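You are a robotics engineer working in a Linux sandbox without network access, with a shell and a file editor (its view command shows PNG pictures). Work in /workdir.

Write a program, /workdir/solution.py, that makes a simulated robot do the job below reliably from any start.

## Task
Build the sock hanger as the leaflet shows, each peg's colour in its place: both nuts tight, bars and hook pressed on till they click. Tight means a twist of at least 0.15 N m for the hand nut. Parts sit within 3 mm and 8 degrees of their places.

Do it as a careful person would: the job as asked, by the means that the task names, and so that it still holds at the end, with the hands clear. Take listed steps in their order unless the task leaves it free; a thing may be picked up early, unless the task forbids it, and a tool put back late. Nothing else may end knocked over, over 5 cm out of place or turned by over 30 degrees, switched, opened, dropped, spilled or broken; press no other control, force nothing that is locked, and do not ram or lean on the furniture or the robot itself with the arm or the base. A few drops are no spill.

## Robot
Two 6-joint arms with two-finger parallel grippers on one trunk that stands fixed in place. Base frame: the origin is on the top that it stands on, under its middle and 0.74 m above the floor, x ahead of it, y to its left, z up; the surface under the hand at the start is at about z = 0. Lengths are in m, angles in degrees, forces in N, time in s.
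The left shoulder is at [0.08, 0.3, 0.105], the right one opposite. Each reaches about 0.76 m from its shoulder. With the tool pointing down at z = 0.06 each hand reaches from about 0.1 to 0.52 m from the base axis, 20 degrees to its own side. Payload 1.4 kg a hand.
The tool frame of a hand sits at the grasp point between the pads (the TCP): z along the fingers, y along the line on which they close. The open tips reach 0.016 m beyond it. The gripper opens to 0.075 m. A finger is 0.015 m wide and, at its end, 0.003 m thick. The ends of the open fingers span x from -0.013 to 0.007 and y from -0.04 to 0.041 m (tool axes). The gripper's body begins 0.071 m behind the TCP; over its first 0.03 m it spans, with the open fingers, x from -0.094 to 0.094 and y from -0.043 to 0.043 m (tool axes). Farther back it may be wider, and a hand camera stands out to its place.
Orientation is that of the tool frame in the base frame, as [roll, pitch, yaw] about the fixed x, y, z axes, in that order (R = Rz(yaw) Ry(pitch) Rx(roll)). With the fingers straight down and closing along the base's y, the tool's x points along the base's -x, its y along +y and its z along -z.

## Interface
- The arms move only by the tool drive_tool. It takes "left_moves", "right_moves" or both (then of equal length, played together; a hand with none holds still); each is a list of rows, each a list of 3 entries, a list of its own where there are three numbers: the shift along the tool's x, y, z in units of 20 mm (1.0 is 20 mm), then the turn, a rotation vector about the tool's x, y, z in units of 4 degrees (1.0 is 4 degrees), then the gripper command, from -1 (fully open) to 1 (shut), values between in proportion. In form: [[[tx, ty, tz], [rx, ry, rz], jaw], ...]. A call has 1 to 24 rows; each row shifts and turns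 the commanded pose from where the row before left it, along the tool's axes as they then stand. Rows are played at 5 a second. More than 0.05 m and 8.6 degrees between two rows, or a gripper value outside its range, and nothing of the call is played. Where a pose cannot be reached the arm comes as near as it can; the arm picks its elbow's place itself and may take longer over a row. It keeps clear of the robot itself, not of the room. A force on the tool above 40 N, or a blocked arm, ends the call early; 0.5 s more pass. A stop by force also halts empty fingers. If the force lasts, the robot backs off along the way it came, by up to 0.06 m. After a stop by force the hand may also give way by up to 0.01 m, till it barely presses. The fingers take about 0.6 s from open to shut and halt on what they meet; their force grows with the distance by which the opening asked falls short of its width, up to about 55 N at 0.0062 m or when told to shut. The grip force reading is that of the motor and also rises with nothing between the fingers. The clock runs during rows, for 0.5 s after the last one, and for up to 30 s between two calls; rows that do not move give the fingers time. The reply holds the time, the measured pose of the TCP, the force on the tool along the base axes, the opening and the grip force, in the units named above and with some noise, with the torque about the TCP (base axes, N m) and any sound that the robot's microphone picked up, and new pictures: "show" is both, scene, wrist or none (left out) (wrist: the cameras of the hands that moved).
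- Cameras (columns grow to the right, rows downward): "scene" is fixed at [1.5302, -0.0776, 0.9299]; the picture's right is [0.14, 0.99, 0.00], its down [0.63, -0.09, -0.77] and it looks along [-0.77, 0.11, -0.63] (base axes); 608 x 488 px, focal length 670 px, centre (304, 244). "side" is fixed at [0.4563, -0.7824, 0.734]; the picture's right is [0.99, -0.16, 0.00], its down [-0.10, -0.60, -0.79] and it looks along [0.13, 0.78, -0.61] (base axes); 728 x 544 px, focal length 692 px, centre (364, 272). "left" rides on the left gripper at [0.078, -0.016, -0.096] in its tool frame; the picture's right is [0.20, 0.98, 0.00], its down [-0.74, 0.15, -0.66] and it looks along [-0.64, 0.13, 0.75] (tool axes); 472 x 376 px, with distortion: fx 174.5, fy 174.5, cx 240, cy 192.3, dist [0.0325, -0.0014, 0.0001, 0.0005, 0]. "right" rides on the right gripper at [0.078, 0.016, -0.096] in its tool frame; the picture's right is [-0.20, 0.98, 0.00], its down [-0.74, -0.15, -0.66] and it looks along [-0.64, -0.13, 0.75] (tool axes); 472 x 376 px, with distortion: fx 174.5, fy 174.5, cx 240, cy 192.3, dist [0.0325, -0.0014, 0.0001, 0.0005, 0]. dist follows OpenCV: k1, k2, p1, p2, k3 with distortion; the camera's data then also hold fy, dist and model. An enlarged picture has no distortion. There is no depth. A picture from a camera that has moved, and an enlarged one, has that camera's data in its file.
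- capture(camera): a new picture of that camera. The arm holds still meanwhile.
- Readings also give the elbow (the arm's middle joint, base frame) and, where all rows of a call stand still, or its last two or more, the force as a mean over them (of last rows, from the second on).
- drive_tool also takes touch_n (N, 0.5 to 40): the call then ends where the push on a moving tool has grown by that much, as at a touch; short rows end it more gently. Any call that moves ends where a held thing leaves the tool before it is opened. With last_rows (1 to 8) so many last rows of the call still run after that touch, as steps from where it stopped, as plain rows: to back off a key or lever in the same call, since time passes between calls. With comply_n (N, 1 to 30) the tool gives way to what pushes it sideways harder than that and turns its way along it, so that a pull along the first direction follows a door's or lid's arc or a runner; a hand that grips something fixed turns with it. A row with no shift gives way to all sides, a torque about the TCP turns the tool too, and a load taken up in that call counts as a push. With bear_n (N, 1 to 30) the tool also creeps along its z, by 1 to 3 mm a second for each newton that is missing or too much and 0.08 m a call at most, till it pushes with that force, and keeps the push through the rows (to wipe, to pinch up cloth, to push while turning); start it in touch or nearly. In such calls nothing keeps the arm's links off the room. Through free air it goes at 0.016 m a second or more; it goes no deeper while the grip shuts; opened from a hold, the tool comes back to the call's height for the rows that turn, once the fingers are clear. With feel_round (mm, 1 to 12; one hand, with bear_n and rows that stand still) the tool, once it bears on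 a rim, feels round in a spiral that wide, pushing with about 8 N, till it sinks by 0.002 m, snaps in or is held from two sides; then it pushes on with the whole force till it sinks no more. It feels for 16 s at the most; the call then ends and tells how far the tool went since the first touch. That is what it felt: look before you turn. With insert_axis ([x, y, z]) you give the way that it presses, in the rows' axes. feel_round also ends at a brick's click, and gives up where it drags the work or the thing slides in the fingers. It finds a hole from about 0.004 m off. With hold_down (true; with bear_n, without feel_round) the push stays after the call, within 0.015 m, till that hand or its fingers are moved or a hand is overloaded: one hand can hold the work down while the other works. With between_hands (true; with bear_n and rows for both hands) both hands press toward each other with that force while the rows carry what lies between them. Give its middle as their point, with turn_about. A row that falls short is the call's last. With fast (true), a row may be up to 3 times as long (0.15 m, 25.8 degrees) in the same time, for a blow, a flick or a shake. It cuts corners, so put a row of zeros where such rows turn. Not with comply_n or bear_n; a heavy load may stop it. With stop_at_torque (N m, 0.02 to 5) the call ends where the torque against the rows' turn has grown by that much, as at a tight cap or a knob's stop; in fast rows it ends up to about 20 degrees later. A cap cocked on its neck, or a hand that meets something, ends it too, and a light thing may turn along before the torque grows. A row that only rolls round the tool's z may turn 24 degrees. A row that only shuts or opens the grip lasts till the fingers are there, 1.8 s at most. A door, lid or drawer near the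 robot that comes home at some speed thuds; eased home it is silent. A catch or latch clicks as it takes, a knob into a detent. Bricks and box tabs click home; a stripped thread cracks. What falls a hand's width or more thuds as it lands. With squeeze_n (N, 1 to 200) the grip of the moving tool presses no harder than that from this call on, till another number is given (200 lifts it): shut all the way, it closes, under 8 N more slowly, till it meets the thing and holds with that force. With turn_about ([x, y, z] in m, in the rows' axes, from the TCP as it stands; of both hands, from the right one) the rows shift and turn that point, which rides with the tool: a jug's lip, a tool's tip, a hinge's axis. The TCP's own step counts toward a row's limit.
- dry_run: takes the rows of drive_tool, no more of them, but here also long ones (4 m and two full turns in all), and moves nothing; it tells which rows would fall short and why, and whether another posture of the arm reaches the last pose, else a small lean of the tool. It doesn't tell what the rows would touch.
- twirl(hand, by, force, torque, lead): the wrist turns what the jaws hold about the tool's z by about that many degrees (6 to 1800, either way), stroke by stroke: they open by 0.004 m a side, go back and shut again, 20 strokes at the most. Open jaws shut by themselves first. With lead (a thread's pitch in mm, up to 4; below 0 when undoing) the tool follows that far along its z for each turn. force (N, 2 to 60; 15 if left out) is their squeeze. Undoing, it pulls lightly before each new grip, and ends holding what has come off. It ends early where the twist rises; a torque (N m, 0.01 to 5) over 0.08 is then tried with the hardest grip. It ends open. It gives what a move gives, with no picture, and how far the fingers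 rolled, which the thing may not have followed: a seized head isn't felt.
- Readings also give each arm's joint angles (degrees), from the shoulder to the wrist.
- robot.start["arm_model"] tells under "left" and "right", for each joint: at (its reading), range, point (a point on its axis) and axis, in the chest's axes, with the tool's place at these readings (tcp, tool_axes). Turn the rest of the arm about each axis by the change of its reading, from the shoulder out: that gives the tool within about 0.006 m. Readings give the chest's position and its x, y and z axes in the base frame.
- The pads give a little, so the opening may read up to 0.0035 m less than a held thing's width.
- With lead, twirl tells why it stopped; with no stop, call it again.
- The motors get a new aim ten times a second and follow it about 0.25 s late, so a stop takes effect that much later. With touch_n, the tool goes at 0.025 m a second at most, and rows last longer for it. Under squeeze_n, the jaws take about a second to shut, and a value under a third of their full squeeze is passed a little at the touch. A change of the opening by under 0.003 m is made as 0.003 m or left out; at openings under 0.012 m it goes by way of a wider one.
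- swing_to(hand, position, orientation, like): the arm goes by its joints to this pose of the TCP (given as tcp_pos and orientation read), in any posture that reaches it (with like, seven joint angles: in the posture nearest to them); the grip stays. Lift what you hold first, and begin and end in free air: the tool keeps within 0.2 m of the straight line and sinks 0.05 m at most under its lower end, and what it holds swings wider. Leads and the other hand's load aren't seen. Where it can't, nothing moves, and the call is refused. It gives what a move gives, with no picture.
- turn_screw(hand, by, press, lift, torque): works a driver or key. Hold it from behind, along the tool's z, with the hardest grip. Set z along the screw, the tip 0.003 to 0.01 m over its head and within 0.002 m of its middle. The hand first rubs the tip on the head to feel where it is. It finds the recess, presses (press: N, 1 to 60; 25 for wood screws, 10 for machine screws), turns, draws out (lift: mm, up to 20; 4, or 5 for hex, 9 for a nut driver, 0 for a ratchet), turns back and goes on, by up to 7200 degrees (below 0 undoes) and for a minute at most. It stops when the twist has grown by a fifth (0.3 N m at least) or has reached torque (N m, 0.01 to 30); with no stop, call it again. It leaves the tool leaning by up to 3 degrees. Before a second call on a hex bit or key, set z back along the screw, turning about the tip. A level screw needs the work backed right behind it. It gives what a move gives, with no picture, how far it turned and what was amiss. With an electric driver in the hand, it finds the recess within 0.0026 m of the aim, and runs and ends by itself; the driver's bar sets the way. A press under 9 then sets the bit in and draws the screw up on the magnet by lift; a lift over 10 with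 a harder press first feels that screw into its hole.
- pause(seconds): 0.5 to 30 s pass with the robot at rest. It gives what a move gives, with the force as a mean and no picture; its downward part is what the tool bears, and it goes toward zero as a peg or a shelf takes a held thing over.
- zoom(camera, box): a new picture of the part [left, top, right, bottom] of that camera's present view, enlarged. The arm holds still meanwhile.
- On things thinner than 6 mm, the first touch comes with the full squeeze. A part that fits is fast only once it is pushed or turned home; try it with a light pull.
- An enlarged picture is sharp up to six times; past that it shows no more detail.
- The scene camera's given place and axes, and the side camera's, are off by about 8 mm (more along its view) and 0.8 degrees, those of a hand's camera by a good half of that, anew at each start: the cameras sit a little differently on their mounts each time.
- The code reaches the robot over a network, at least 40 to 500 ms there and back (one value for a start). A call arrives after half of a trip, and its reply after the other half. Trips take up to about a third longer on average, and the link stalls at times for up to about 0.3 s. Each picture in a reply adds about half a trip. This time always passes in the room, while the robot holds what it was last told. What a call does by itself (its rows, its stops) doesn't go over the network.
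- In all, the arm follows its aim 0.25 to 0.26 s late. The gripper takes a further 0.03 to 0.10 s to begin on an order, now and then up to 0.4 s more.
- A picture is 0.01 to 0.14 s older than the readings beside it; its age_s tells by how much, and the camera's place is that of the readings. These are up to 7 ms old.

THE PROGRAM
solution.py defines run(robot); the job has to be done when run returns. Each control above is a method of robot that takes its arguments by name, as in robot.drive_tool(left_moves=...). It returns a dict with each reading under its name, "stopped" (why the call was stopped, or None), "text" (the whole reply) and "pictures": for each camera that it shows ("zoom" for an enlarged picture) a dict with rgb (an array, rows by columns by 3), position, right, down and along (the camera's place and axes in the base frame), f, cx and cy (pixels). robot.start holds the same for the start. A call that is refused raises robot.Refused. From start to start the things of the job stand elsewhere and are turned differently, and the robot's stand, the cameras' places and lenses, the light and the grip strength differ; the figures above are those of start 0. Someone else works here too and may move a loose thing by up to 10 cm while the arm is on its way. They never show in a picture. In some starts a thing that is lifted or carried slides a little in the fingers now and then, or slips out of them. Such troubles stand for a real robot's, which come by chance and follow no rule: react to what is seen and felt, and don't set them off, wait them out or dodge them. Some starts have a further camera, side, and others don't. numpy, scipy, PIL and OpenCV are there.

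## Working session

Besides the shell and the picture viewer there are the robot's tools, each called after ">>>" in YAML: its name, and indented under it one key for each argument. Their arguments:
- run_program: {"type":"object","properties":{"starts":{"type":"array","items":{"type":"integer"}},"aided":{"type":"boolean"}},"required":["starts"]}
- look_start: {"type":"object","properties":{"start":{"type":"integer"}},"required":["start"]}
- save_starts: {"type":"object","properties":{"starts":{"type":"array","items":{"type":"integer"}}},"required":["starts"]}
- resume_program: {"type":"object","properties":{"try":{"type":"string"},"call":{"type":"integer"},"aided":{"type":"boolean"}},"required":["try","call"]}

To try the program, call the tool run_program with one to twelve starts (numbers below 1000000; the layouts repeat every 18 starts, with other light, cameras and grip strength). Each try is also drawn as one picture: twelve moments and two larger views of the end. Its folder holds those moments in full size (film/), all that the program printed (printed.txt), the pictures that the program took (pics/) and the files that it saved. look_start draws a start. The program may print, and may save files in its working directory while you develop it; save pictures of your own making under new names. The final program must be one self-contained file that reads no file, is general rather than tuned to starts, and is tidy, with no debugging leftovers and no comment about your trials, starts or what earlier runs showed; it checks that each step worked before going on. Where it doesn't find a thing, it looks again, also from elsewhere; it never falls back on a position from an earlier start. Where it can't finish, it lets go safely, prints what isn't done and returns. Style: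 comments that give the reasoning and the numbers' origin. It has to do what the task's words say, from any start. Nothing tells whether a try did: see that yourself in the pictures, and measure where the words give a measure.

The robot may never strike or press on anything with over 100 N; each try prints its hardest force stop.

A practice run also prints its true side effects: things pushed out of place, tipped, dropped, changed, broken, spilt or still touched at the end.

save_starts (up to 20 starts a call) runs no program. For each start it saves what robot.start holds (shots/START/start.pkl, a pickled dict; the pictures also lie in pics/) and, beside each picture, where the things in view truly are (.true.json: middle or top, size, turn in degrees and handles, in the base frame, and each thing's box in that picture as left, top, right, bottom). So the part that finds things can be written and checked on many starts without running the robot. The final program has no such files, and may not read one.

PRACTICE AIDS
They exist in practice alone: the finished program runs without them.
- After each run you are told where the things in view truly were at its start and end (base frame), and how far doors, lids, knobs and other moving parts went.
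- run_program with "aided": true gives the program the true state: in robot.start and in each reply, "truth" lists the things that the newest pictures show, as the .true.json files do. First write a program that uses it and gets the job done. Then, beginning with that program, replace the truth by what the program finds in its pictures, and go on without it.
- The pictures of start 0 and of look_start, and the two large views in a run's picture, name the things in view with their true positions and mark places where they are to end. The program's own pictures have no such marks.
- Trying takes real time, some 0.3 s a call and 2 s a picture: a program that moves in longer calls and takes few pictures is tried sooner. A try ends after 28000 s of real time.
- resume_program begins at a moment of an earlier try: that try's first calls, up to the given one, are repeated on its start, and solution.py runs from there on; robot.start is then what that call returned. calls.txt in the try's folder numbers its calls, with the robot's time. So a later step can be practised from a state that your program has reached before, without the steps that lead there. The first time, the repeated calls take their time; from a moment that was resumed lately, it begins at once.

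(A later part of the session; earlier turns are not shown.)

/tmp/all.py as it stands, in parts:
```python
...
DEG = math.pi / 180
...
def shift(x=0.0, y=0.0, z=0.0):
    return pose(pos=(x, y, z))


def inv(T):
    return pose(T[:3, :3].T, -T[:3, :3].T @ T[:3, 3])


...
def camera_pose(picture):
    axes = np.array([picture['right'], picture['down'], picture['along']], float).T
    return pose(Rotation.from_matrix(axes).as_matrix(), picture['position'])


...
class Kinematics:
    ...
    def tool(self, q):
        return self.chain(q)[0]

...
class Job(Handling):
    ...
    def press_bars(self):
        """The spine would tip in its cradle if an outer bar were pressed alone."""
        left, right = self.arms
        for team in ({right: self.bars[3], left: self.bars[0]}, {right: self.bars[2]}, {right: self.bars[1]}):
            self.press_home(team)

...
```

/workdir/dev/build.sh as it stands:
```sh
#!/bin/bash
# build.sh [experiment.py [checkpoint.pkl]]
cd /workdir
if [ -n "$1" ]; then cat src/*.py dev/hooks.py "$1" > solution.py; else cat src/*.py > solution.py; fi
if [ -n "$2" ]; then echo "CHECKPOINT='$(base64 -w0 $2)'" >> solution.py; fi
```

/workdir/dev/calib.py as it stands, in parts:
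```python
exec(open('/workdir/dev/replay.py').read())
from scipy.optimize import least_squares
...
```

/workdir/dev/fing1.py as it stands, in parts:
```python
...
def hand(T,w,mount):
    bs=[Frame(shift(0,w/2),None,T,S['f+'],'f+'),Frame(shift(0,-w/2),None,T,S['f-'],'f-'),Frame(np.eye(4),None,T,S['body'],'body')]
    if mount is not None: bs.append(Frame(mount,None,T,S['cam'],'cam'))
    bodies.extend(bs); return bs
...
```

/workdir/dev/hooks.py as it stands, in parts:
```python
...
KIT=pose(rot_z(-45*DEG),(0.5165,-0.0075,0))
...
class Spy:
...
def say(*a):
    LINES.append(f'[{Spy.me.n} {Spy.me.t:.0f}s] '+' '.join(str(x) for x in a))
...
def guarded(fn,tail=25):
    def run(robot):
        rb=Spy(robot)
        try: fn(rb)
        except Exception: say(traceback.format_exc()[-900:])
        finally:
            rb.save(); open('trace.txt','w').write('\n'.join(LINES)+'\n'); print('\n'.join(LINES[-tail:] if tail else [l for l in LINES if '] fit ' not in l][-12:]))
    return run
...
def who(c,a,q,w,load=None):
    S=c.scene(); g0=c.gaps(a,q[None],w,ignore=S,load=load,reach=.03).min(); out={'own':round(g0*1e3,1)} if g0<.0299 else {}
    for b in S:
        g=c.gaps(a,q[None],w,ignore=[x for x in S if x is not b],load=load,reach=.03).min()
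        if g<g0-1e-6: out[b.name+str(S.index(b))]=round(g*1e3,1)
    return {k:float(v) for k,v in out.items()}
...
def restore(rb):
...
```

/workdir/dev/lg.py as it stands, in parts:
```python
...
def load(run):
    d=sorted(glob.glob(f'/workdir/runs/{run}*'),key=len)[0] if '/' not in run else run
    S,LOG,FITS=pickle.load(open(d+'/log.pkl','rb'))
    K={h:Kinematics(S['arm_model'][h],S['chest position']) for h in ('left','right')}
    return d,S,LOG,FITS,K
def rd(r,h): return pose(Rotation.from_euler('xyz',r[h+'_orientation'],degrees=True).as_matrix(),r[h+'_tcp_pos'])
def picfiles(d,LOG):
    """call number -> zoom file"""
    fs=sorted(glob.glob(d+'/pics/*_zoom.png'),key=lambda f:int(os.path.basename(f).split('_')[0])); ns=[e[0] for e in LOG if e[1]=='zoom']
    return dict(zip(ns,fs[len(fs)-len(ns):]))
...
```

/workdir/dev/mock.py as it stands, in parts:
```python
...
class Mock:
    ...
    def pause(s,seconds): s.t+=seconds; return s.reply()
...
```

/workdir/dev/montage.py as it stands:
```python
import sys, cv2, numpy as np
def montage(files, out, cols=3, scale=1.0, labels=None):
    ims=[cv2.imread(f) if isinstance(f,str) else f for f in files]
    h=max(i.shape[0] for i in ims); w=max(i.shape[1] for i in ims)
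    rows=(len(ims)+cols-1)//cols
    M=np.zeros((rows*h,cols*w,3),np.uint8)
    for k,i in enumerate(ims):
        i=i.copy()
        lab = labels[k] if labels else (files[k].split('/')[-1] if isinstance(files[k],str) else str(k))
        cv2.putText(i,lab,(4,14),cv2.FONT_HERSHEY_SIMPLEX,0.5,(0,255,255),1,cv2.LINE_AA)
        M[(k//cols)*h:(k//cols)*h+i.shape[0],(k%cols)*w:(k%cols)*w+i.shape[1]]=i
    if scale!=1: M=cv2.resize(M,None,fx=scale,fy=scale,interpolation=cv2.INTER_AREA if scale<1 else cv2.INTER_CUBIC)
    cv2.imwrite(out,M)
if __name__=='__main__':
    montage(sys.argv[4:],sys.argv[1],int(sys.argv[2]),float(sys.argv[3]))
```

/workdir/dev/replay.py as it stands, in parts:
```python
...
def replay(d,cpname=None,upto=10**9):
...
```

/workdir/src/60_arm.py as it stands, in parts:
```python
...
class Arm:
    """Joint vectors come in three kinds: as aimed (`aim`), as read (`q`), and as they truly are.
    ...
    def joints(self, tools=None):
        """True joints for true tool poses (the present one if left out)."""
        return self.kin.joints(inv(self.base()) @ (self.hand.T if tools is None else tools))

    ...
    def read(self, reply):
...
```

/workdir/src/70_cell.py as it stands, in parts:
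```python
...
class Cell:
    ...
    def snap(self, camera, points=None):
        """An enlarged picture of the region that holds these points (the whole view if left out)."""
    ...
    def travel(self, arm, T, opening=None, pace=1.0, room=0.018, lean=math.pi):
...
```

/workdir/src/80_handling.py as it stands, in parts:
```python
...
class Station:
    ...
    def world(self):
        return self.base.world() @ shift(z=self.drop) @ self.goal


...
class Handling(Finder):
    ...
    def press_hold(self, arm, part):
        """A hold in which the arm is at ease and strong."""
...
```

View /workdir/view/m51.png

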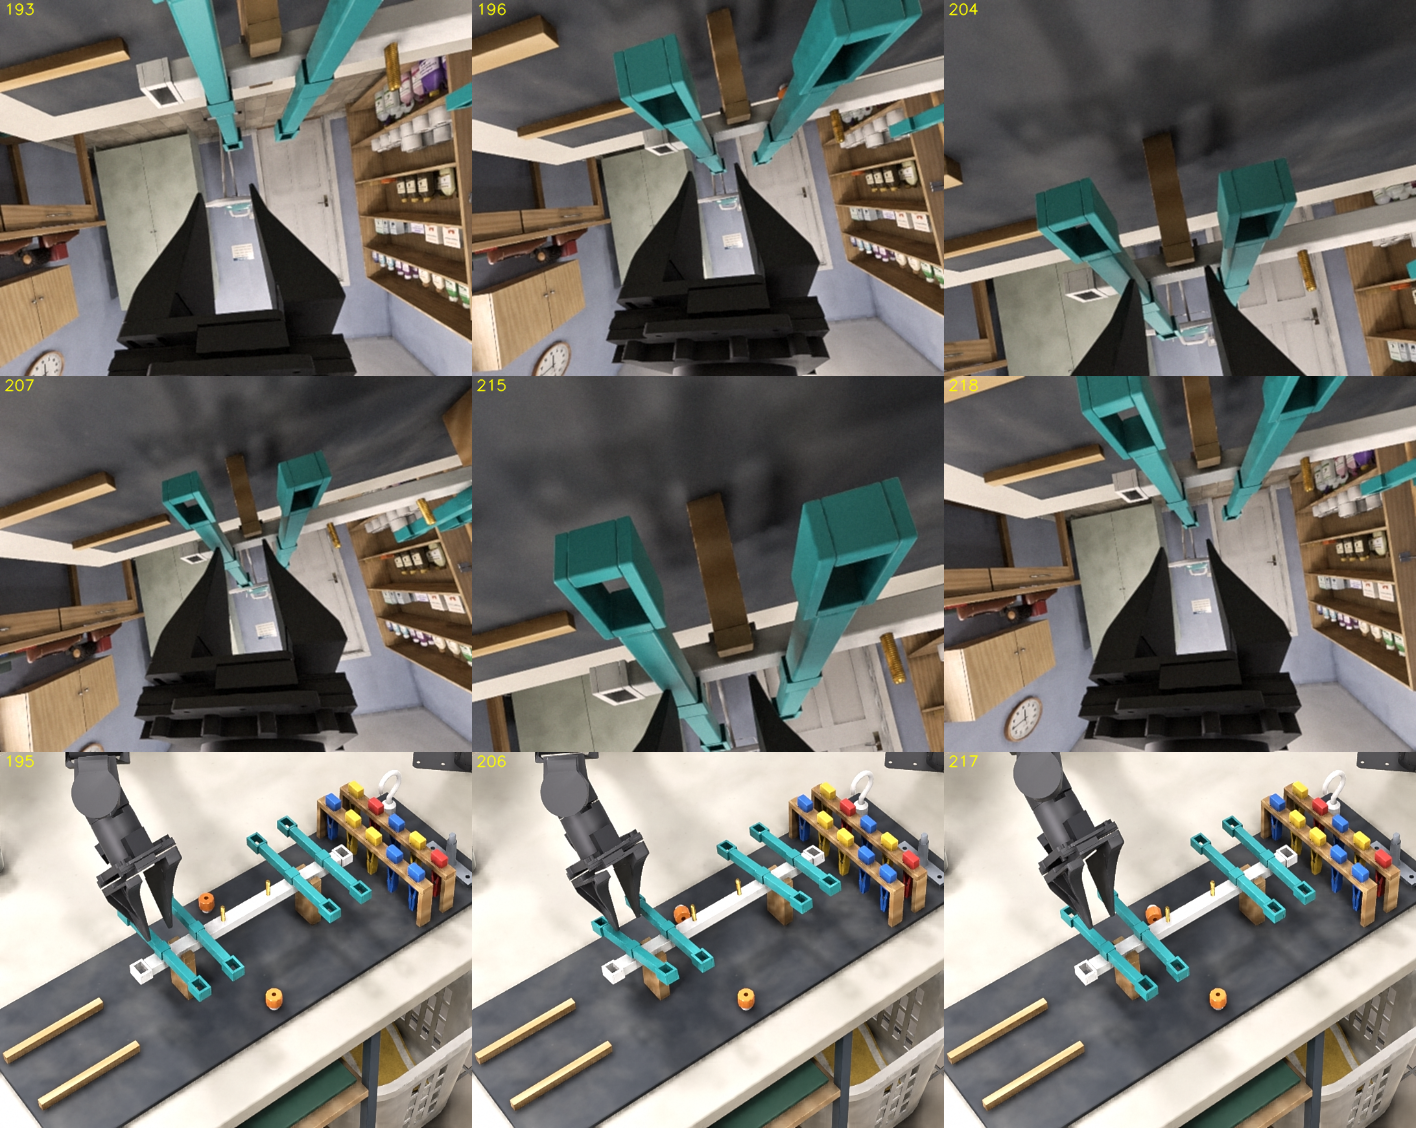

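```bash
cd /workdir; export OMP_NUM_THREADS=1 OPENBLAS_NUM_THREADS=1; cat > /tmp/v.py <<'E'
exec(open('/workdir/dev/replay.py').read())
c=replay('039_start1','loose')
a=c.arms[1]
_play=Arm.play
def pl(self,aims,**o):
    n=Spy.me.n
    r=_play(self,aims,**o)
    if self.side=='right' and len(aims)>1:
        print('call',n+1)
        for q in aims: print('   aim',q/DEG,(inv(KIT)@self.kin.tool(q))[:3,3]*1e3)
        print('   q  ',self.q/DEG,(inv(KIT)@self.kin.tool(self.q))[:3,3]*1e3,'true',(inv(KIT)@self.hand.T)[:3,3]*1e3, who(c,self,self.joints(),self.width))
    return r
Arm.play=pl
print(Spy.me.n,a.q/DEG,a.aim/DEG,a.errors[a.OFFSET]/DEG,a.errors[a.BASE]*MMD)
try: c.press_bars()
except BaseException as e: print(repr(e))
E
python3 /tmp/v.py
```

```text
191 [ 12.28  17.28  97.78  15.09 -10.71 -11.36] [ 12.47  16.57  98.02  15.14 -10.14 -10.94] [-0.2   0.03 -0.35 -5.35 -0.62  0.26] [-31.02   1.44   1.25   0.07   0.53  -0.81]
call 192
   aim [ 12.37  20.29  93.55  17.71 -11.98 -12.52] [137.81 -86.54 117.96]
   aim [ 12.74  24.65  85.94  22.64 -13.68 -13.99] [139.58 -70.37 120.69]
   aim [ 12.92  29.49  77.49  28.13 -15.57 -15.62] [142.33 -55.01 122.52]
   aim [ 13.09  34.33  69.03  33.61 -17.46 -17.26] [143.9  -41.4  123.12]
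   aim [ 13.26  39.17  60.58  39.09 -19.36 -18.89] [144.24 -29.64 122.52]
   aim [ 13.44  44.    52.13  44.57 -21.25 -20.52] [143.31 -19.84 120.75]
   aim [ 13.59  48.35  44.52  49.51 -22.95 -21.99] [141.37 -12.77 118.2 ]
   aim [ 13.7   51.25  39.44  52.8  -24.09 -22.97] [139.48  -9.01 116.03]
   aim [ 13.75  52.7   36.91  54.44 -24.66 -23.45] [138.35  -7.42 114.8 ]
   q   [ 13.46  53.1   36.74  55.69 -24.3  -22.9 ] [139.3  -12.59 109.5 ] true [136.22 -21.47 123.4 ] {'tray0': 24.8, 'spine1': 11.3, 'bar14': 26.2, 'bar15': 4.8}
call 200
   aim [ 13.47  54.01  33.44  57.19 -24.25 -22.92] [141.   -10.01 117.81]
   aim [ 12.82  55.16  28.89  60.63 -24.34 -23.46] [146.1  -14.3  127.65]
   aim [ 12.74  56.7   24.34  63.68 -24.86 -23.53] [145.05 -14.94 134.45]
   aim [ 12.69  57.8   21.31  65.62 -24.89 -23.57] [145.04 -15.74 137.94]
   aim [ 12.67  58.36  19.79  66.6  -24.91 -23.59] [144.96 -16.25 139.62]
   q   [ 13.   60.8  17.1  69.2 -24.4 -23.3] [141.16 -18.33 126.55] true [135.48 -25.94 139.87] {'spine1': 25.3, 'bar14': 25.0, 'bar15': 20.2}
the bar is not where it was
call 203
   aim [ 13.02  57.98  21.16  65.84 -24.36 -23.22] [142.97 -15.15 136.35]
   aim [ 13.07  54.42  29.12  59.86 -24.39 -22.62] [144.14 -11.39 134.98]
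   aim [ 13.11  52.05  34.42  55.87 -24.41 -22.55] [144.5   -9.97 133.53]
   aim [ 13.12  50.86  37.08  53.88 -24.43 -22.51] [144.47  -9.58 132.66]
   q   [ 13.    49.92  37.44  52.04 -24.46 -22.91] [148.56  -5.73 143.3 ] true [142.4  -14.68 158.92] {}
call 211
   aim [ 12.76  49.82  36.8   55.77 -24.82 -22.75] [143.26 -16.58 141.04]
   aim [ 12.38  50.74  32.89  58.8  -24.91 -23.35] [146.01 -19.62 150.2 ]
   aim [ 12.28  51.9   28.99  61.58 -25.42 -23.43] [144.93 -20.59 157.6 ]
   aim [ 12.23  52.76  26.38  63.35 -25.45 -23.47] [144.94 -21.44 161.51]
   aim [ 12.2   53.18  25.08  64.24 -25.47 -23.49] [144.89 -21.95 163.42]
   q   [ 12.57  55.27  22.73  66.63 -24.79 -23.01] [141.63 -23.26 152.3 ] true [135.68 -31.39 166.3 ] {}
the bar is not where it was
call 214
   aim [ 12.64  53.96  25.37  64.02 -24.73 -23.02] [143.1  -19.88 154.16]
   aim [ 13.4   52.84  30.66  59.27 -24.63 -23.04] [139.82 -11.46 142.34]
   aim [ 13.53  52.09  34.19  56.1  -23.94 -23.06] [142.19  -8.75 133.74]
   aim [ 13.59  51.72  35.95  54.52 -23.91 -23.07] [142.43  -7.28 129.59]
   q   [ 13.43  48.89  37.27  52.8  -24.24 -23.07] [143.75  -6.58 152.7 ] true [139.71 -16.79 168.5 ] {}
call 222
   aim [ 13.35  50.32  35.95  54.49 -24.15 -23.13] [143.72  -8.73 143.5 ]
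   aim [ 12.68  51.26  31.97  57.57 -24.24 -23.64] [148.93 -13.16 152.73]
   aim [ 12.59  52.46  28.    60.37 -24.88 -23.71] [147.45 -14.01 160.1 ]
   aim [ 12.54  53.35  25.34  62.16 -24.92 -23.75] [147.43 -14.87 163.92]
   aim [ 12.51  53.79  24.02  63.05 -24.94 -23.78] [147.37 -15.39 165.78]
   q   [ 12.7  56.7  21.2  65.7 -24.6 -23.5] [145.22 -16.69 148.88] true [139.31 -25.05 163.28] {}
the bar is not where it was
Trouble('no click was heard')
```

```bash
cd /workdir; cat runs/039_start1/printed.txt | cut -c1-300 | tail -20; ls runs/039_start1/film; python3 - <<'E'
import sys; sys.path.insert(0,'dev')
from montage import montage
import glob,cv2
fs=sorted(glob.glob('runs/039_start1/film/*'))
print([cv2.imread(f).shape for f in fs])
E
```

```text
the bar is not where it was
the bar is not where it was
the bar is not where it was
[223 305s] Traceback (most recent call last):
  File "solution.py", line 2437, in run
    try: fn(rb)
         ~~^^^^
  File "solution.py", line 2527, in main
    stages(c)
    ~~~~~~^^^
  File "solution.py", line 2516, in stages
    if n not in skip: t=time.process_time(); f(); checkpoint(c,n); say('cpu',round(time.process_time()-t))
                                             ~^^
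  File "solution.py", line 2315, in press_bars
    self.press_home(team)
    ~~~~~~~~~~~~~~~^^^^^^
  File "solution.py", line 2309, in press_home
    raise Trouble('no click was heard')
<run_path>.Trouble: no click was heard

00_0s.png
01_20s.png
02_59s.png
03_70s.png
04_95s.png
05_115s.png
06_142s.png
07_170s.png
08_201s.png
09_224s.png
10_266s.png
11_305s.png
[(400, 640, 3), (400, 640, 3), (400, 640, 3), (400, 640, 3), (400, 640, 3), (400, 640, 3), (400, 640, 3), (400, 640, 3), (400, 640, 3), (400, 640, 3), (400, 640, 3), (400, 640, 3)]
```

```bash
cd /workdir; export OMP_NUM_THREADS=1 OPENBLAS_NUM_THREADS=1; cat > /tmp/v.py <<'E'
exec(open('/workdir/dev/lg.py').read())
d,S,LOG,FF,K=load('039_start1')
pf=picfiles(d,LOG)
ns=[194,205,216]
ims=[cv2.imread(pf[n]) for n in ns]+[cv2.imread(d+'/film/11_305s.png')]
montage(ims,'view/m52.png',2,labels=[str(n) for n in ns]+['end'])
E
python3 /tmp/v.py
```

```text
(no output)
```

View /workdir/view/m52.png

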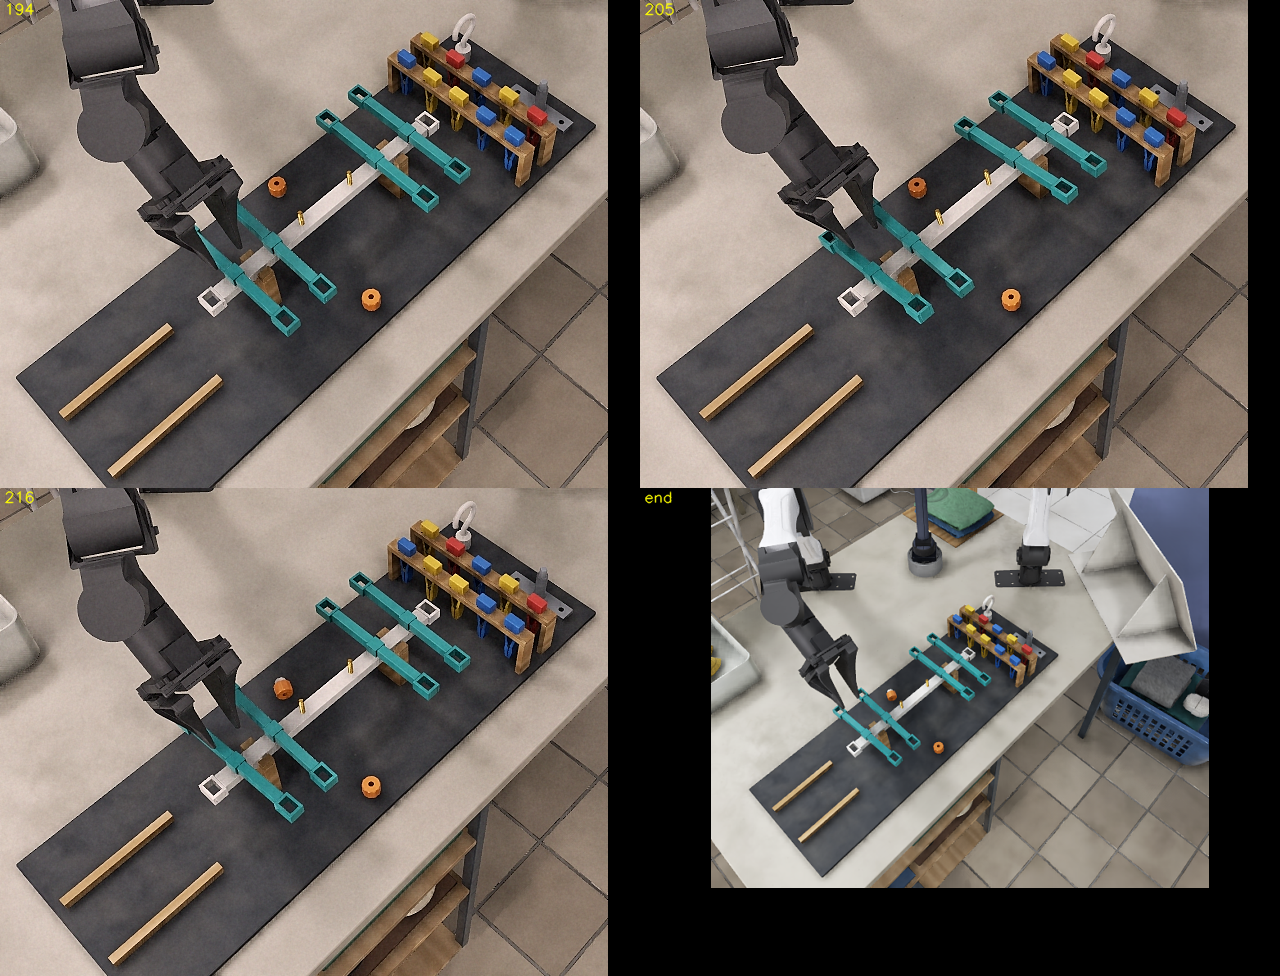

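```bash
cd /workdir; export OMP_NUM_THREADS=1 OPENBLAS_NUM_THREADS=1; cat > dev/drift.py <<'E'
exec(open('/workdir/dev/lg.py').read())
import sys
np.set_printoptions(precision=1,suppress=True,linewidth=200)
rows=[]
for run in sorted(sum([glob.glob(f'/workdir/runs/{a}_*') for a in sys.argv[1:]],[])):
    if not os.path.exists(run+'/log.pkl'): continue
    d,S,LOG,FF,K=load(run)
    for h in ('left','right'):
        f=d+f'/pics/000_{h}.json'
        if not os.path.exists(f): continue
        mount=inv(rd(S,h))@camera_pose(json.load(open(f))); prev=None; first=False
        for n,name,kw,r,note in LOG:
            if name=='zoom':
                if kw['camera']!=h: continue
                T=camera_pose(r['pictures']['zoom'])@inv(mount); moved=False
            else:
                T=rd(r,h); mv=kw.get(h+'_moves'); moved=kw.get('hand')==h or bool(mv)
            if prev is not None and not moved:
                dd=np.linalg.norm(T[:3,3]-prev[:3,3])*1e3; q=K[h].joints(prev)/DEG
                rows.append((dd,q[2],first))
                if dd>4: print(os.path.basename(run),h,n,name,'%.1f'%dd,q,(T[:3,3]-prev[:3,3])*1e3,first)
            first=moved; prev=T
R=np.array(rows)
for lo,hi in ((0,30),(30,40),(40,50),(50,60),(60,80),(80,180)):
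    m=(R[:,1]>=lo)&(R[:,1]<hi)&(R[:,2]>0)
    if m.any(): print(lo,hi,m.sum(),np.percentile(R[m,0],[50,90,99,100]))
E
python3 dev/drift.py 038 039 | tail -70
```

```text
038_start1 right 133 zoom 10.3 [ -7.   59.4  41.   39.8 -38.8 -33.8] [-5.1  0.6 -8.9] True
038_start10 right 196 zoom 4.7 [-10.6  62.8  38.1  34.2 -41.  -25.8] [ 1.1 -0.2  4.6] True
038_start11 left 272 swing_to 6.8 [-38.2  28.8  73.6  73.5 -31.  -82.3] [-0.1  0.1  6.8] False
038_start2 right 187 swing_to 6.6 [ 12.9  39.1  69.4  25.6 -26.4 -19.9] [0.2 0.1 6.6] False
038_start3 right 208 zoom 4.2 [  7.4  15.1 105.6   3.6 -29.6 -18. ] [ 0.1  0.4 -4.1] True
038_start3 right 252 swing_to 6.7 [ 15.   39.6  64.8  32.1 -20.5 -16.1] [-0.4 -0.4  6.7] False
038_start3 right 253 swing_to 4.6 [ 14.9  38.8  65.   32.  -20.7 -16. ] [-0.2  0.   4.6] False
038_start3 right 686 zoom 8.8 [ 16.7  52.4  30.5  37.4 -25.5 -11.2] [-0.7  0.2 -8.7] True
038_start3 right 689 zoom 4.5 [ 16.7  52.2  36.   34.1 -25.9 -10.9] [1.4 0.5 4.2] True
038_start3 right 782 zoom 5.6 [ 23.2  49.8  35.3  40.7 -18.   -7.2] [1.8 0.8 5.2] True
038_start4 left 209 swing_to 9.8 [-37.6  27.2  76.5  71.8  -2.4  97.8] [0.3 0.  9.8] True
038_start4 right 660 zoom 4.1 [ 13.9  40.7  71.8  -9.7 -34.3  -4.1] [-0.4  1.5 -3.8] True
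038_start8 right 349 zoom 4.3 [ 16.8  46.7  49.1  58.3 -52.9 -60.4] [2.3 0.9 3.5] True
038_start8 right 502 zoom 4.1 [ 16.8  47.3  47.2  59.  -53.  -60.4] [2.2 0.7 3.4] True
038_start9 right 919 zoom 4.0 [ 20.1  25.3  84.6  24.7 -14.6 -24.5] [-0.9  0.8 -3.8] True
039_start1 right 142 zoom 5.2 [ -7.1  59.   41.6  39.4 -38.7 -33.7] [-2.8  0.4 -4.4] True
039_start1 right 164 zoom 5.3 [ -7.2  60.4  41.4  31.9 -27.6 -21.5] [1.7 0.5 5. ] True
039_start1 right 172 zoom 8.6 [  7.2  24.5  89.7  21.2 -30.6 -24.1] [-5.1 -0.5 -6.9] True
039_start1 right 193 zoom 9.7 [ 13.5  53.1  36.7  55.7 -24.3 -22.9] [3.2 1.  9.1] True
039_start1 right 201 drive_tool 6.1 [ 13.    nan   nan   nan -24.3 -23.3] [-0.7 -0.3 -6.1] True
039_start1 right 202 drive_tool 8.7 [ 12.9  62.   15.9  70.1 -24.4 -23.4] [3.7 0.9 7.8] False
039_start1 right 204 zoom 9.3 [ 13.   49.9  37.4  52.  -24.5 -22.9] [-1.2  0.2  9.2] True
039_start1 right 207 zoom 15.0 [ 13.1  48.2  39.1  50.9 -24.4 -22.8] [-13.9  -4.5  -3.2] False
039_start1 right 212 drive_tool 14.5 [ 12.6  55.3  22.7  66.6 -24.8 -23. ] [ 4.2  0.7 13.9] True
039_start1 right 215 zoom 4.0 [ 13.4  48.9  37.3  52.8 -24.2 -23.1] [-0.9 -0.2 -3.9] True
039_start1 right 218 zoom 11.3 [ 13.5  48.5  38.7  52.1 -24.1 -23. ] [ -2.4  -0.6 -11.1] False
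039_start1 right 223 drive_tool 5.8 [ 12.7  57.1  20.4  66.2 -24.6 -23.5] [1.6 0.3 5.6] True
039_start10 right 205 swing_to 4.8 [ 13.5  47.2  52.7  42.8 -23.  -16.8] [-0.1  0.1  4.8] False
039_start10 right 206 swing_to 6.3 [ 13.4  46.7  52.8  42.8 -23.3 -16.6] [ 0.1 -0.2  6.3] False
039_start13 right 260 swing_to 9.9 [ 16.   48.5  46.9  47.8 -16.9 -20. ] [-0.2 -0.1  9.9] False
039_start14 right 198 swing_to 6.2 [ 16.5  44.9  55.   41.5 -16.5 -26. ] [ 0.  -0.5  6.2] False
039_start14 right 199 swing_to 4.2 [ 16.4  44.4  54.6  41.9 -16.7 -25.9] [0.  0.  4.2] False
039_start3 right 230 swing_to 6.3 [ 15.5  46.2  50.2  45.4 -19.  -17.3] [0.  0.2 6.3] False
039_start3 right 231 swing_to 4.7 [ 15.5  45.6  50.   45.5 -19.1 -17.2] [-0.1 -0.1  4.7] False
039_start3 right 658 zoom 5.3 [ 16.8  57.6  19.5  41.2 -26.2 -11.2] [ 0.5 -0.2  5.3] True
039_start3 right 660 zoom 5.2 [ 16.8  56.7  20.7  40.  -26.3 -11.2] [4.5 1.5 2.1] False
039_start8 right 220 swing_to 10.3 [ 15.7  44.4  53.2  42.5 -18.5 -19.3] [ 0.   0.  10.3] False
039_start8 right 804 zoom 4.7 [ 23.4  45.7  37.3  39.2 -17.   -8.6] [-0.5 -0.3 -4.7] True
039_start8 right 806 zoom 4.5 [ 23.4  46.   37.3  39.6 -17.   -8.6] [1.  0.2 4.3] False
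039_start8 right 809 zoom 9.4 [ 23.   51.3  26.   44.1 -19.3 -10.7] [-0.2  0.3  9.4] True
039_start9 right 297 swing_to 11.1 [ 14.5  48.2  49.1  45.7 -21.8 -24.6] [-0.1  0.5 11.1] False
0 30 11 [ 1.7  9.4 14.  14.5]
30 40 75 [0.7 3.8 9.4 9.7]
40 50 278 [ 0.8  1.4  4.5 10.3]
50 60 259 [0.7 1.3 2.4 2.8]
60 80 816 [0.6 1.1 2.  9.8]
80 180 1150 [0.7 1.2 2.3 8.6]
```

```bash
cd /workdir; export OMP_NUM_THREADS=1 OPENBLAS_NUM_THREADS=1
cat > dev/e30.py <<'E'
def main(rb):
    c=restore(rb); a=c.arms[1]; part=c.bars[3]
    def series(tag,n=7):
        for k in range(n):
            v=c.snap(a.camera); q=a.kin.joints(camera_pose(v.pic)@inv(a.told_mount))
            say(tag,k,q/DEG,(inv(KIT)@a.kin.tool(q))[:3,3]*1e3,v.pic['age_s'])
        r=rb.pause(seconds=1); a.read(r); say(tag,'rest',a.q/DEG,(a.aim-a.q)/DEG,a.force)
    start=a.joints()
    H=shift(z=0.05)@part.world()@c.press_hold(a,part).hover@shift(z=-0.01)
    for pace in (1,0.5):
        c.travel(a,H,0.031,pace=pace); say('moved',pace,a.q/DEG,(inv(KIT)@a.kin.tool(a.q))[:3,3]*1e3); series('high')
        c.travel(a,start,0.031); series('back',2)
    c.travel(a,part.world()@c.press_hold(a,part).hover,0.031); say('moved',a.q/DEG,(inv(KIT)@a.kin.tool(a.q))[:3,3]*1e3); series('low',10)
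run=guarded(main,0)
E
cat dev/mock.py | head -60; dev/build.sh dev/e30.py runs/039_start1/cp_loose.pkl; python3 dev/mock.py 1 | tail -12
```

```text
"""Kinematic stand-in for the robot: catches Python errors and joint limits before a real run."""
import pickle,sys,os,numpy as np,time
src=open('solution.py').read(); G={}; exec(compile(src,'solution.py','exec'),G); globals().update({k:v for k,v in G.items() if not k.startswith('__')})
class Mock:
    class Refused(Exception): pass
    def __init__(s,n=1):
        s.start=pickle.load(open(f'shots/{n}/start.pkl','rb')); s.t=0; s.n=0; s.pics=0; s.w={'left':.075,'right':.075}
        s.T={h:pose(Rotation.from_euler('xyz',s.start[h+'_orientation'],degrees=True).as_matrix(),s.start[h+'_tcp_pos']) for h in ('left','right')}
        s.K={h:Kinematics(s.start['arm_model'][h],s.start['chest position']) for h in s.T}
        s.mount={h:inv(s.T[h])@camera_pose(s.start['pictures'][h]) for h in s.T}
        s.q={h:s.K[h].joints(s.T[h]) for h in s.T}
    def adopt(s,c):
        for a in c.arms: s.q[a.side]=a.q.copy(); s.T[a.side]=a.kin.tool(a.q if a.aim is None else a.aim); s.w[a.side]=a.width
    def track(s,h):
        c=s.K[h].joints(s.T[h]); assert np.all(np.isfinite(c)); s.q[h]=np.clip(s.q[h],c-Arm.LAG[1],c-Arm.LAG[0])
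    def reply(s,show=()):
        r={k:v for k,v in s.start.items() if k not in('pictures','arm_model')}; r['time']=s.t; s.n+=1; r['pictures']={}; R={}; r['text']=''; r.update({'heard':'snap'} if any(a.outer[0][2]>9 for a in getattr(Spy.me.cell,'arms',[])) else {})
        for h in s.T:
            R[h]=T=s.K[h].tool(s.q[h]); r[h+'_grip_width']=s.w[h]
            r[h+'_tcp_pos']=T[:3,3].tolist(); r[h+'_orientation']=Rotation.from_matrix(T[:3,:3]).as_euler('xyz',degrees=True).tolist(); r[h+'_joint angles']=s.K[h].to_reading(s.q[h])
        for c in show:
            p=dict(s.start['pictures'][c]); s.pics+=1; p['rgb']=p['rgb']*0+100
            if c in s.T:
                E=R[c]@s.mount[c]; p.update(position=E[:3,3],right=E[:3,0],down=E[:3,1],along=E[:3,2])
            r['pictures'][c]=p
        return r
    def drive_tool(s,left_moves=None,right_moves=None,show=None,**kw):
        for h,rows in (('left',left_moves),('right',right_moves)):
            if rows is None: continue
            assert 1<=len(rows)<=24
            k=3 if kw.get('fast') else 1
            for t,w,j in rows:
                assert np.linalg.norm(t)*.02<=.05*k and np.linalg.norm(w)*4<=8.6*k and -1<=j<=1,(t,w,j)
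                s.T[h]=step_pose(s.T[h],np.r_[np.array(t)*.02,np.array(w)*4*DEG]); assert s.K[h].margin(s.K[h].joints(s.T[h]))>-.2; s.track(h); s.w[h]=(1-j)/2*.075
            n=len(rows); c=Spy.me.cell
            if c is not None:
                a=c.arms[h=='right']; P=apply(a.hand.T,np.c_[np.full(200,.003),np.linspace(-.02,.02,200),np.full(200,.007)])
                for t in c.things:
                    if t.name not in('tray','spine'):
                        i=np.nonzero(t.shape.gap(apply(inv(t.world()),P))<.006)[0]
                        if len(i): s.w[h]=max(s.w[h],getattr(c,'expect',0) -(.0017 if t.name!='leaflet' else 0))
        s.t+=.2*n+.7; return s.reply([h for h,m in (('left',left_moves),('right',right_moves)) if m] if show=='wrist' else ())
    def swing_to(s,hand,position,orientation,like=None):
        s.T[hand]=pose(Rotation.from_euler('xyz',orientation,degrees=True).as_matrix(),position); s.t+=1; s.track(hand); return s.reply()
    def pause(s,seconds): s.t+=seconds; return s.reply()
    def capture(s,camera): return s.reply([camera])
    def zoom(s,camera,box):
        r=s.reply([camera]); s.t+=.2; return {'stopped':None,'text':'','pictures':{'zoom':r['pictures'][camera]}}
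_g=Handling.grip
def _grip(self,arm,part,hold,*a,**k):
    self.expect=hold.width; return _g(self,arm,part,hold,*a,**k)
Handling.grip=_grip
_t=Handling.turn
def _turn(self,arm,tools,sq,pace,**k):
    self.expect=.022; t,s=_t(self,arm,tools,sq,pace,**k); return t,bool(k)
Handling.turn=_turn
_ml=Job.move_leaflet
def _mv(self,*a): self.expect=.003; return _ml(self,*a)
Job.move_leaflet=_mv
# blank pictures: fits change nothing and claim success
[191 0s] Traceback (most recent call last):
  File "solution.py", line 2437, in run
    try: fn(rb)
         ~~^^^^
  File "solution.py", line 2527, in main
    c.travel(a,H,0.031,pace=pace); say('moved',pace,a.q/DEG,(inv(KIT)@a.kin.tool(a.q))[:3,3]*1e3); series('high')
    ~~~~~~~~^^^^^^^^^^^^^^^^^^^^^
  File "solution.py", line 1270, in travel
    raise Trouble(f'out of the {arm.side} arm\'s reach')
Trouble: out of the right arm's reach

mock ok: calls 0 pictures 0 time 0 cpu 0.0
```

```bash
cd /workdir; export OMP_NUM_THREADS=1 OPENBLAS_NUM_THREADS=1; sed -i 's#    H=shift(z=0.05).*#    H=a.joints(part.world()@c.press_hold(a,part).hover)-np.array([0,8,0,0,0,0])*DEG#' dev/e30.py; dev/build.sh dev/e30.py runs/039_start1/cp_loose.pkl; python3 dev/mock.py 1 | tail -5; sed -n 60,100p dev/mock.py
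```

```text
[226 21s] low 7 [ 13.41  51.86  37.28  54.16 -24.46 -23.08] [141.65  -9.24 121.08] 0.036
[227 21s] low 8 [ 13.41  51.86  37.28  54.16 -24.46 -23.08] [141.65  -9.24 121.08] 0.036
[228 21s] low 9 [ 13.41  51.86  37.28  54.16 -24.46 -23.08] [141.65  -9.24 121.08] 0.036
[229 24s] low rest [ 13.41  51.86  37.28  54.16 -24.46 -23.08] [ 0.25  0.75 -0.7   0.22 -0.37 -0.25] [ 0.2 -0.2  0.3]
mock ok: calls 38 pictures 28 time 24 cpu 0.3
# blank pictures: fits change nothing and claim success
_real=Fit.search
Fit.search=lambda self,scale:(_real(self,scale) if self.views[0].rgb.std()>1 else 0)
_sup=Fit.support
Fit.support=lambda self,body=None,view=None:(_sup(self,body,view) if self.views[0].rgb.std()>1 else (1.,200))
m=Mock(int(sys.argv[1]) if len(sys.argv)>1 else 1); os.chdir('/tmp'); t0=time.time(); run(m); print('mock ok: calls',m.n,'pictures',m.pics,'time',round(m.t),'cpu',round(time.time()-t0,1))
```

>>> resume_program:
  try: "039_start1"
  call: 191

```text
start 1: the program ran to its end; ended at 302 s after 38 calls; force stops 0; side effects: none; picture: runs/040_start1/film.png
truly, at the start (base frame, m): hanging peg middle [0.387, 0.187, 0.055], turned 135.0 degrees; hanging peg middle [0.29, 0.089, 0.055], turned 135.0 degrees; hanging peg middle [0.324, 0.185, 0.055], turned 135.0 degrees; hanging peg middle [0.42, 0.219, 0.055], turned 135.0 degrees; hanging peg middle [0.322, 0.122, 0.055], turned 135.0 degrees; hanging peg middle [0.356, 0.218, 0.055], turned 135.0 degrees; hanging peg middle [0.259, 0.12, 0.055], turned 135.0 degrees; hanging peg middle [0.355, 0.154, 0.055], turned 135.0 degrees; hanging peg middle [0.389, 0.25, 0.055], turned 135.0 degrees; hanging peg middle [0.291, 0.153, 0.055], turned 135.0 degrees; hanger post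 middle [0.318, 0.269, 0.038], turned -135.0 degrees; cross bar middle [0.761, -0.252, 0.027], turned 135.0 degrees; cross bar middle [0.732, -0.223, 0.027], turned 135.0 degrees; cross bar middle [0.703, -0.194, 0.027], turned 135.0 degrees; cross bar middle [0.674, -0.165, 0.027], turned 135.0 degrees; hand nut middle [0.608, 0.042, 0.019], turned 135.0 degrees
truly, at the end (base frame, m): hanging peg middle [0.387, 0.187, 0.055], turned 135.0 degrees; hanging peg middle [0.289, 0.09, 0.055], turned 135.0 degrees; hanging peg middle [0.323, 0.186, 0.055], turned 135.0 degrees; hanging peg middle [0.42, 0.22, 0.055], turned 135.0 degrees; hanging peg middle [0.322, 0.122, 0.055], turned 135.0 degrees; hanging peg middle [0.356, 0.218, 0.055], turned 135.0 degrees; hanging peg middle [0.258, 0.121, 0.055], turned 135.0 degrees; hanging peg middle [0.355, 0.155, 0.055], turned 135.0 degrees; hanging peg middle [0.389, 0.251, 0.055], turned 135.0 degrees; hanging peg middle [0.291, 0.153, 0.055], turned 135.0 degrees; hanger post middle [0.318, 0.269, 0.038], turned -135.0 degrees; cross bar middle [0.612, -0.103, 0.096], turned 136.0 degrees; cross bar middle [0.573, -0.064, 0.096], turned 135.0 degrees; cross bar middle [0.46, 0.05, 0.096], turned 135.0 degrees; cross bar middle [0.421, 0.088, 0.096], turned 135.0 degrees; hand nut middle [0.608, 0.042, 0.019], turned 135.0 degrees
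[218 296s] moved [ 13.47  51.49  37.45  54.63 -24.25 -22.8 ] [140.22 -11.1  122.7 ]
[219 296s] low 0 [ 13.47  51.52  36.54  54.36 -24.26 -22.77] [141.92  -8.29 128.51] 0.031
[220 296s] low 1 [ 13.47  51.33  37.47  54.18 -24.26 -22.8 ] [141.02  -9.78 124.91] 0.046
[221 296s] low 2 [ 13.47  51.34  37.56  54.18 -24.26 -22.8 ] [140.85  -9.94 124.33] 0.03
[222 296s] low 3 [ 13.47  51.33  37.59  54.16 -24.27 -22.8 ] [140.84  -9.94 124.22] 0.05
[223 296s] low 4 [ 13.47  51.35  37.56  54.18 -24.27 -22.8 ] [140.83  -9.94 124.2 ] 0.038
[224 296s] low 5 [ 13.49  51.36  37.55  54.19 -24.26 -22.77] [140.63  -9.88 124.17] 0.055
[225 296s] low 6 [ 13.49  51.35  37.58  54.17 -24.26 -22.77] [140.63  -9.88 124.05] 0.026
[226 296s] low 7 [ 13.5   51.37  37.54  54.2  -24.26 -22.76] [140.55  -9.81 124.04] 0.05
[227 296s] low 8 [ 13.5   51.39  37.51  54.22 -24.26 -22.76] [140.54  -9.81 124.03] 0.027
[228 296s] low 9 [ 13.5   51.39  37.54  54.2  -24.26 -22.77] [140.53  -9.81 123.91] 0.034
[229 302s] low rest [ 13.49  51.62  37.22  54.3  -24.3  -22.87] [ 0.17  0.48 -0.28 -0.15 -0.68 -0.67] [4.7 1.1 2. ]
```

```bash
cd /workdir; export OMP_NUM_THREADS=1 OPENBLAS_NUM_THREADS=1; cat runs/040_start1/trace.txt | head -30; cat > /tmp/v.py <<'E'
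exec(open('/workdir/dev/lg.py').read())
d,S,LOG,FF,K=load('040_start1')
pf=picfiles(d,LOG)
ns=[193,194,195,196,199,206,219,220,228]
montage([cv2.resize(cv2.imread(pf[n]),(472,376)) for n in ns],'view/m51.png',3,0.7,labels=[str(n) for n in ns])
E
python3 /tmp/v.py
```

```text
[191 266s] press right bar (48, -90) -4.8 25.866989885625472
[192 270s] moved 1 [ 13.49  44.67  36.2   54.6  -24.09 -22.79] [138.52 -14.35 196.5 ]
[193 270s] high 0 [ 13.57  44.44  36.51  54.35 -24.02 -22.69] [137.85 -14.1  197.26] 0.038
[194 270s] high 1 [ 13.56  44.46  36.47  54.37 -24.04 -22.72] [137.95 -14.1  197.29] 0.025
[195 270s] high 2 [ 13.56  44.47  36.48  54.37 -24.04 -22.72] [137.94 -14.1  197.16] 0.042
[196 270s] high 3 [ 13.56  44.47  36.51  54.36 -24.05 -22.72] [137.93 -14.1  197.04] 0.053
[197 270s] high 4 [ 13.56  44.48  36.49  54.37 -24.05 -22.72] [137.93 -14.1  197.03] 0.054
[198 270s] high 5 [ 13.57  44.46  36.52  54.36 -24.04 -22.72] [137.78 -14.1  197.01] 0.051
[199 270s] high 6 [ 13.57  44.45  36.56  54.34 -24.04 -22.72] [137.77 -14.1  196.89] 0.055
[200 274s] high rest [ 13.56  44.7   36.22  54.41 -24.05 -22.75] [ 0.18 -0.04  0.69  0.01 -0.59 -0.71] [ 3.7 -0.2  3.2]
[202 277s] back 0 [ 12.03  17.43  98.94  15.84 -10.75 -11.2 ] [ 133.45 -103.47  109.34] 0.036
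[203 277s] back 1 [ 12.01  17.36  98.4   15.79 -10.77 -11.2 ] [ 134.89 -101.46  113.77] 0.037
[204 279s] back rest [ 11.96  17.51  98.16  15.78 -10.77 -11.26] [-0.28 -1.27 -0.55 -1.13  0.45  0.4 ] [-1.8 -0.1 -1.2]
[205 283s] moved 0.5 [ 13.39  44.48  35.3   55.17 -24.28 -22.83] [138.45 -15.27 202.8 ]
[206 283s] high 0 [ 13.32  43.39  37.78  53.37 -24.51 -22.9 ] [138.71 -15.23 201.84] 0.027
[207 283s] high 1 [ 13.37  43.61  38.06  53.51 -24.5  -22.87] [137.94 -15.52 197.57] 0.041
[208 283s] high 2 [ 13.37  43.86  37.54  53.79 -24.5  -22.86] [138.08 -15.24 197.83] 0.049
[209 283s] high 3 [ 13.37  43.86  37.55  53.79 -24.51 -22.87] [138.07 -15.24 197.84] 0.036
[210 283s] high 4 [ 13.37  43.86  37.55  53.79 -24.51 -22.87] [138.07 -15.24 197.83] 0.037
[211 283s] high 5 [ 13.37  43.85  37.56  53.78 -24.51 -22.87] [138.06 -15.24 197.84] 0.024
[212 283s] high 6 [ 13.37  43.85  37.57  53.78 -24.51 -22.87] [138.05 -15.23 197.85] 0.038
[213 288s] high rest [ 13.4   44.08  37.15  53.92 -24.42 -22.91] [ 0.25  0.27 -0.29  0.38 -0.45 -0.55] [-1.4  0.  -0.2]
[215 291s] back 0 [ 11.82  16.86  99.58  15.43 -11.04 -11.34] [ 133.62 -105.27  110.75] 0.039
[216 291s] back 1 [ 11.78  16.81  98.97  15.45 -11.08 -11.36] [ 135.19 -103.26  115.35] 0.026
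[217 293s] back rest [ 11.77  16.91  98.8   15.37 -11.04 -11.42] [-0.14 -0.84 -1.18 -0.84  0.71  0.56] [-1.8 -0.1 -1.9]
[217 293s] press right bar (48, -90) -4.8 25.866989885625472
[218 296s] moved [ 13.47  51.49  37.45  54.63 -24.25 -22.8 ] [140.22 -11.1  122.7 ]
[219 296s] low 0 [ 13.47  51.52  36.54  54.36 -24.26 -22.77] [141.92  -8.29 128.51] 0.031
[220 296s] low 1 [ 13.47  51.33  37.47  54.18 -24.26 -22.8 ] [141.02  -9.78 124.91] 0.046
[221 296s] low 2 [ 13.47  51.34  37.56  54.18 -24.26 -22.8 ] [140.85  -9.94 124.33] 0.03
```

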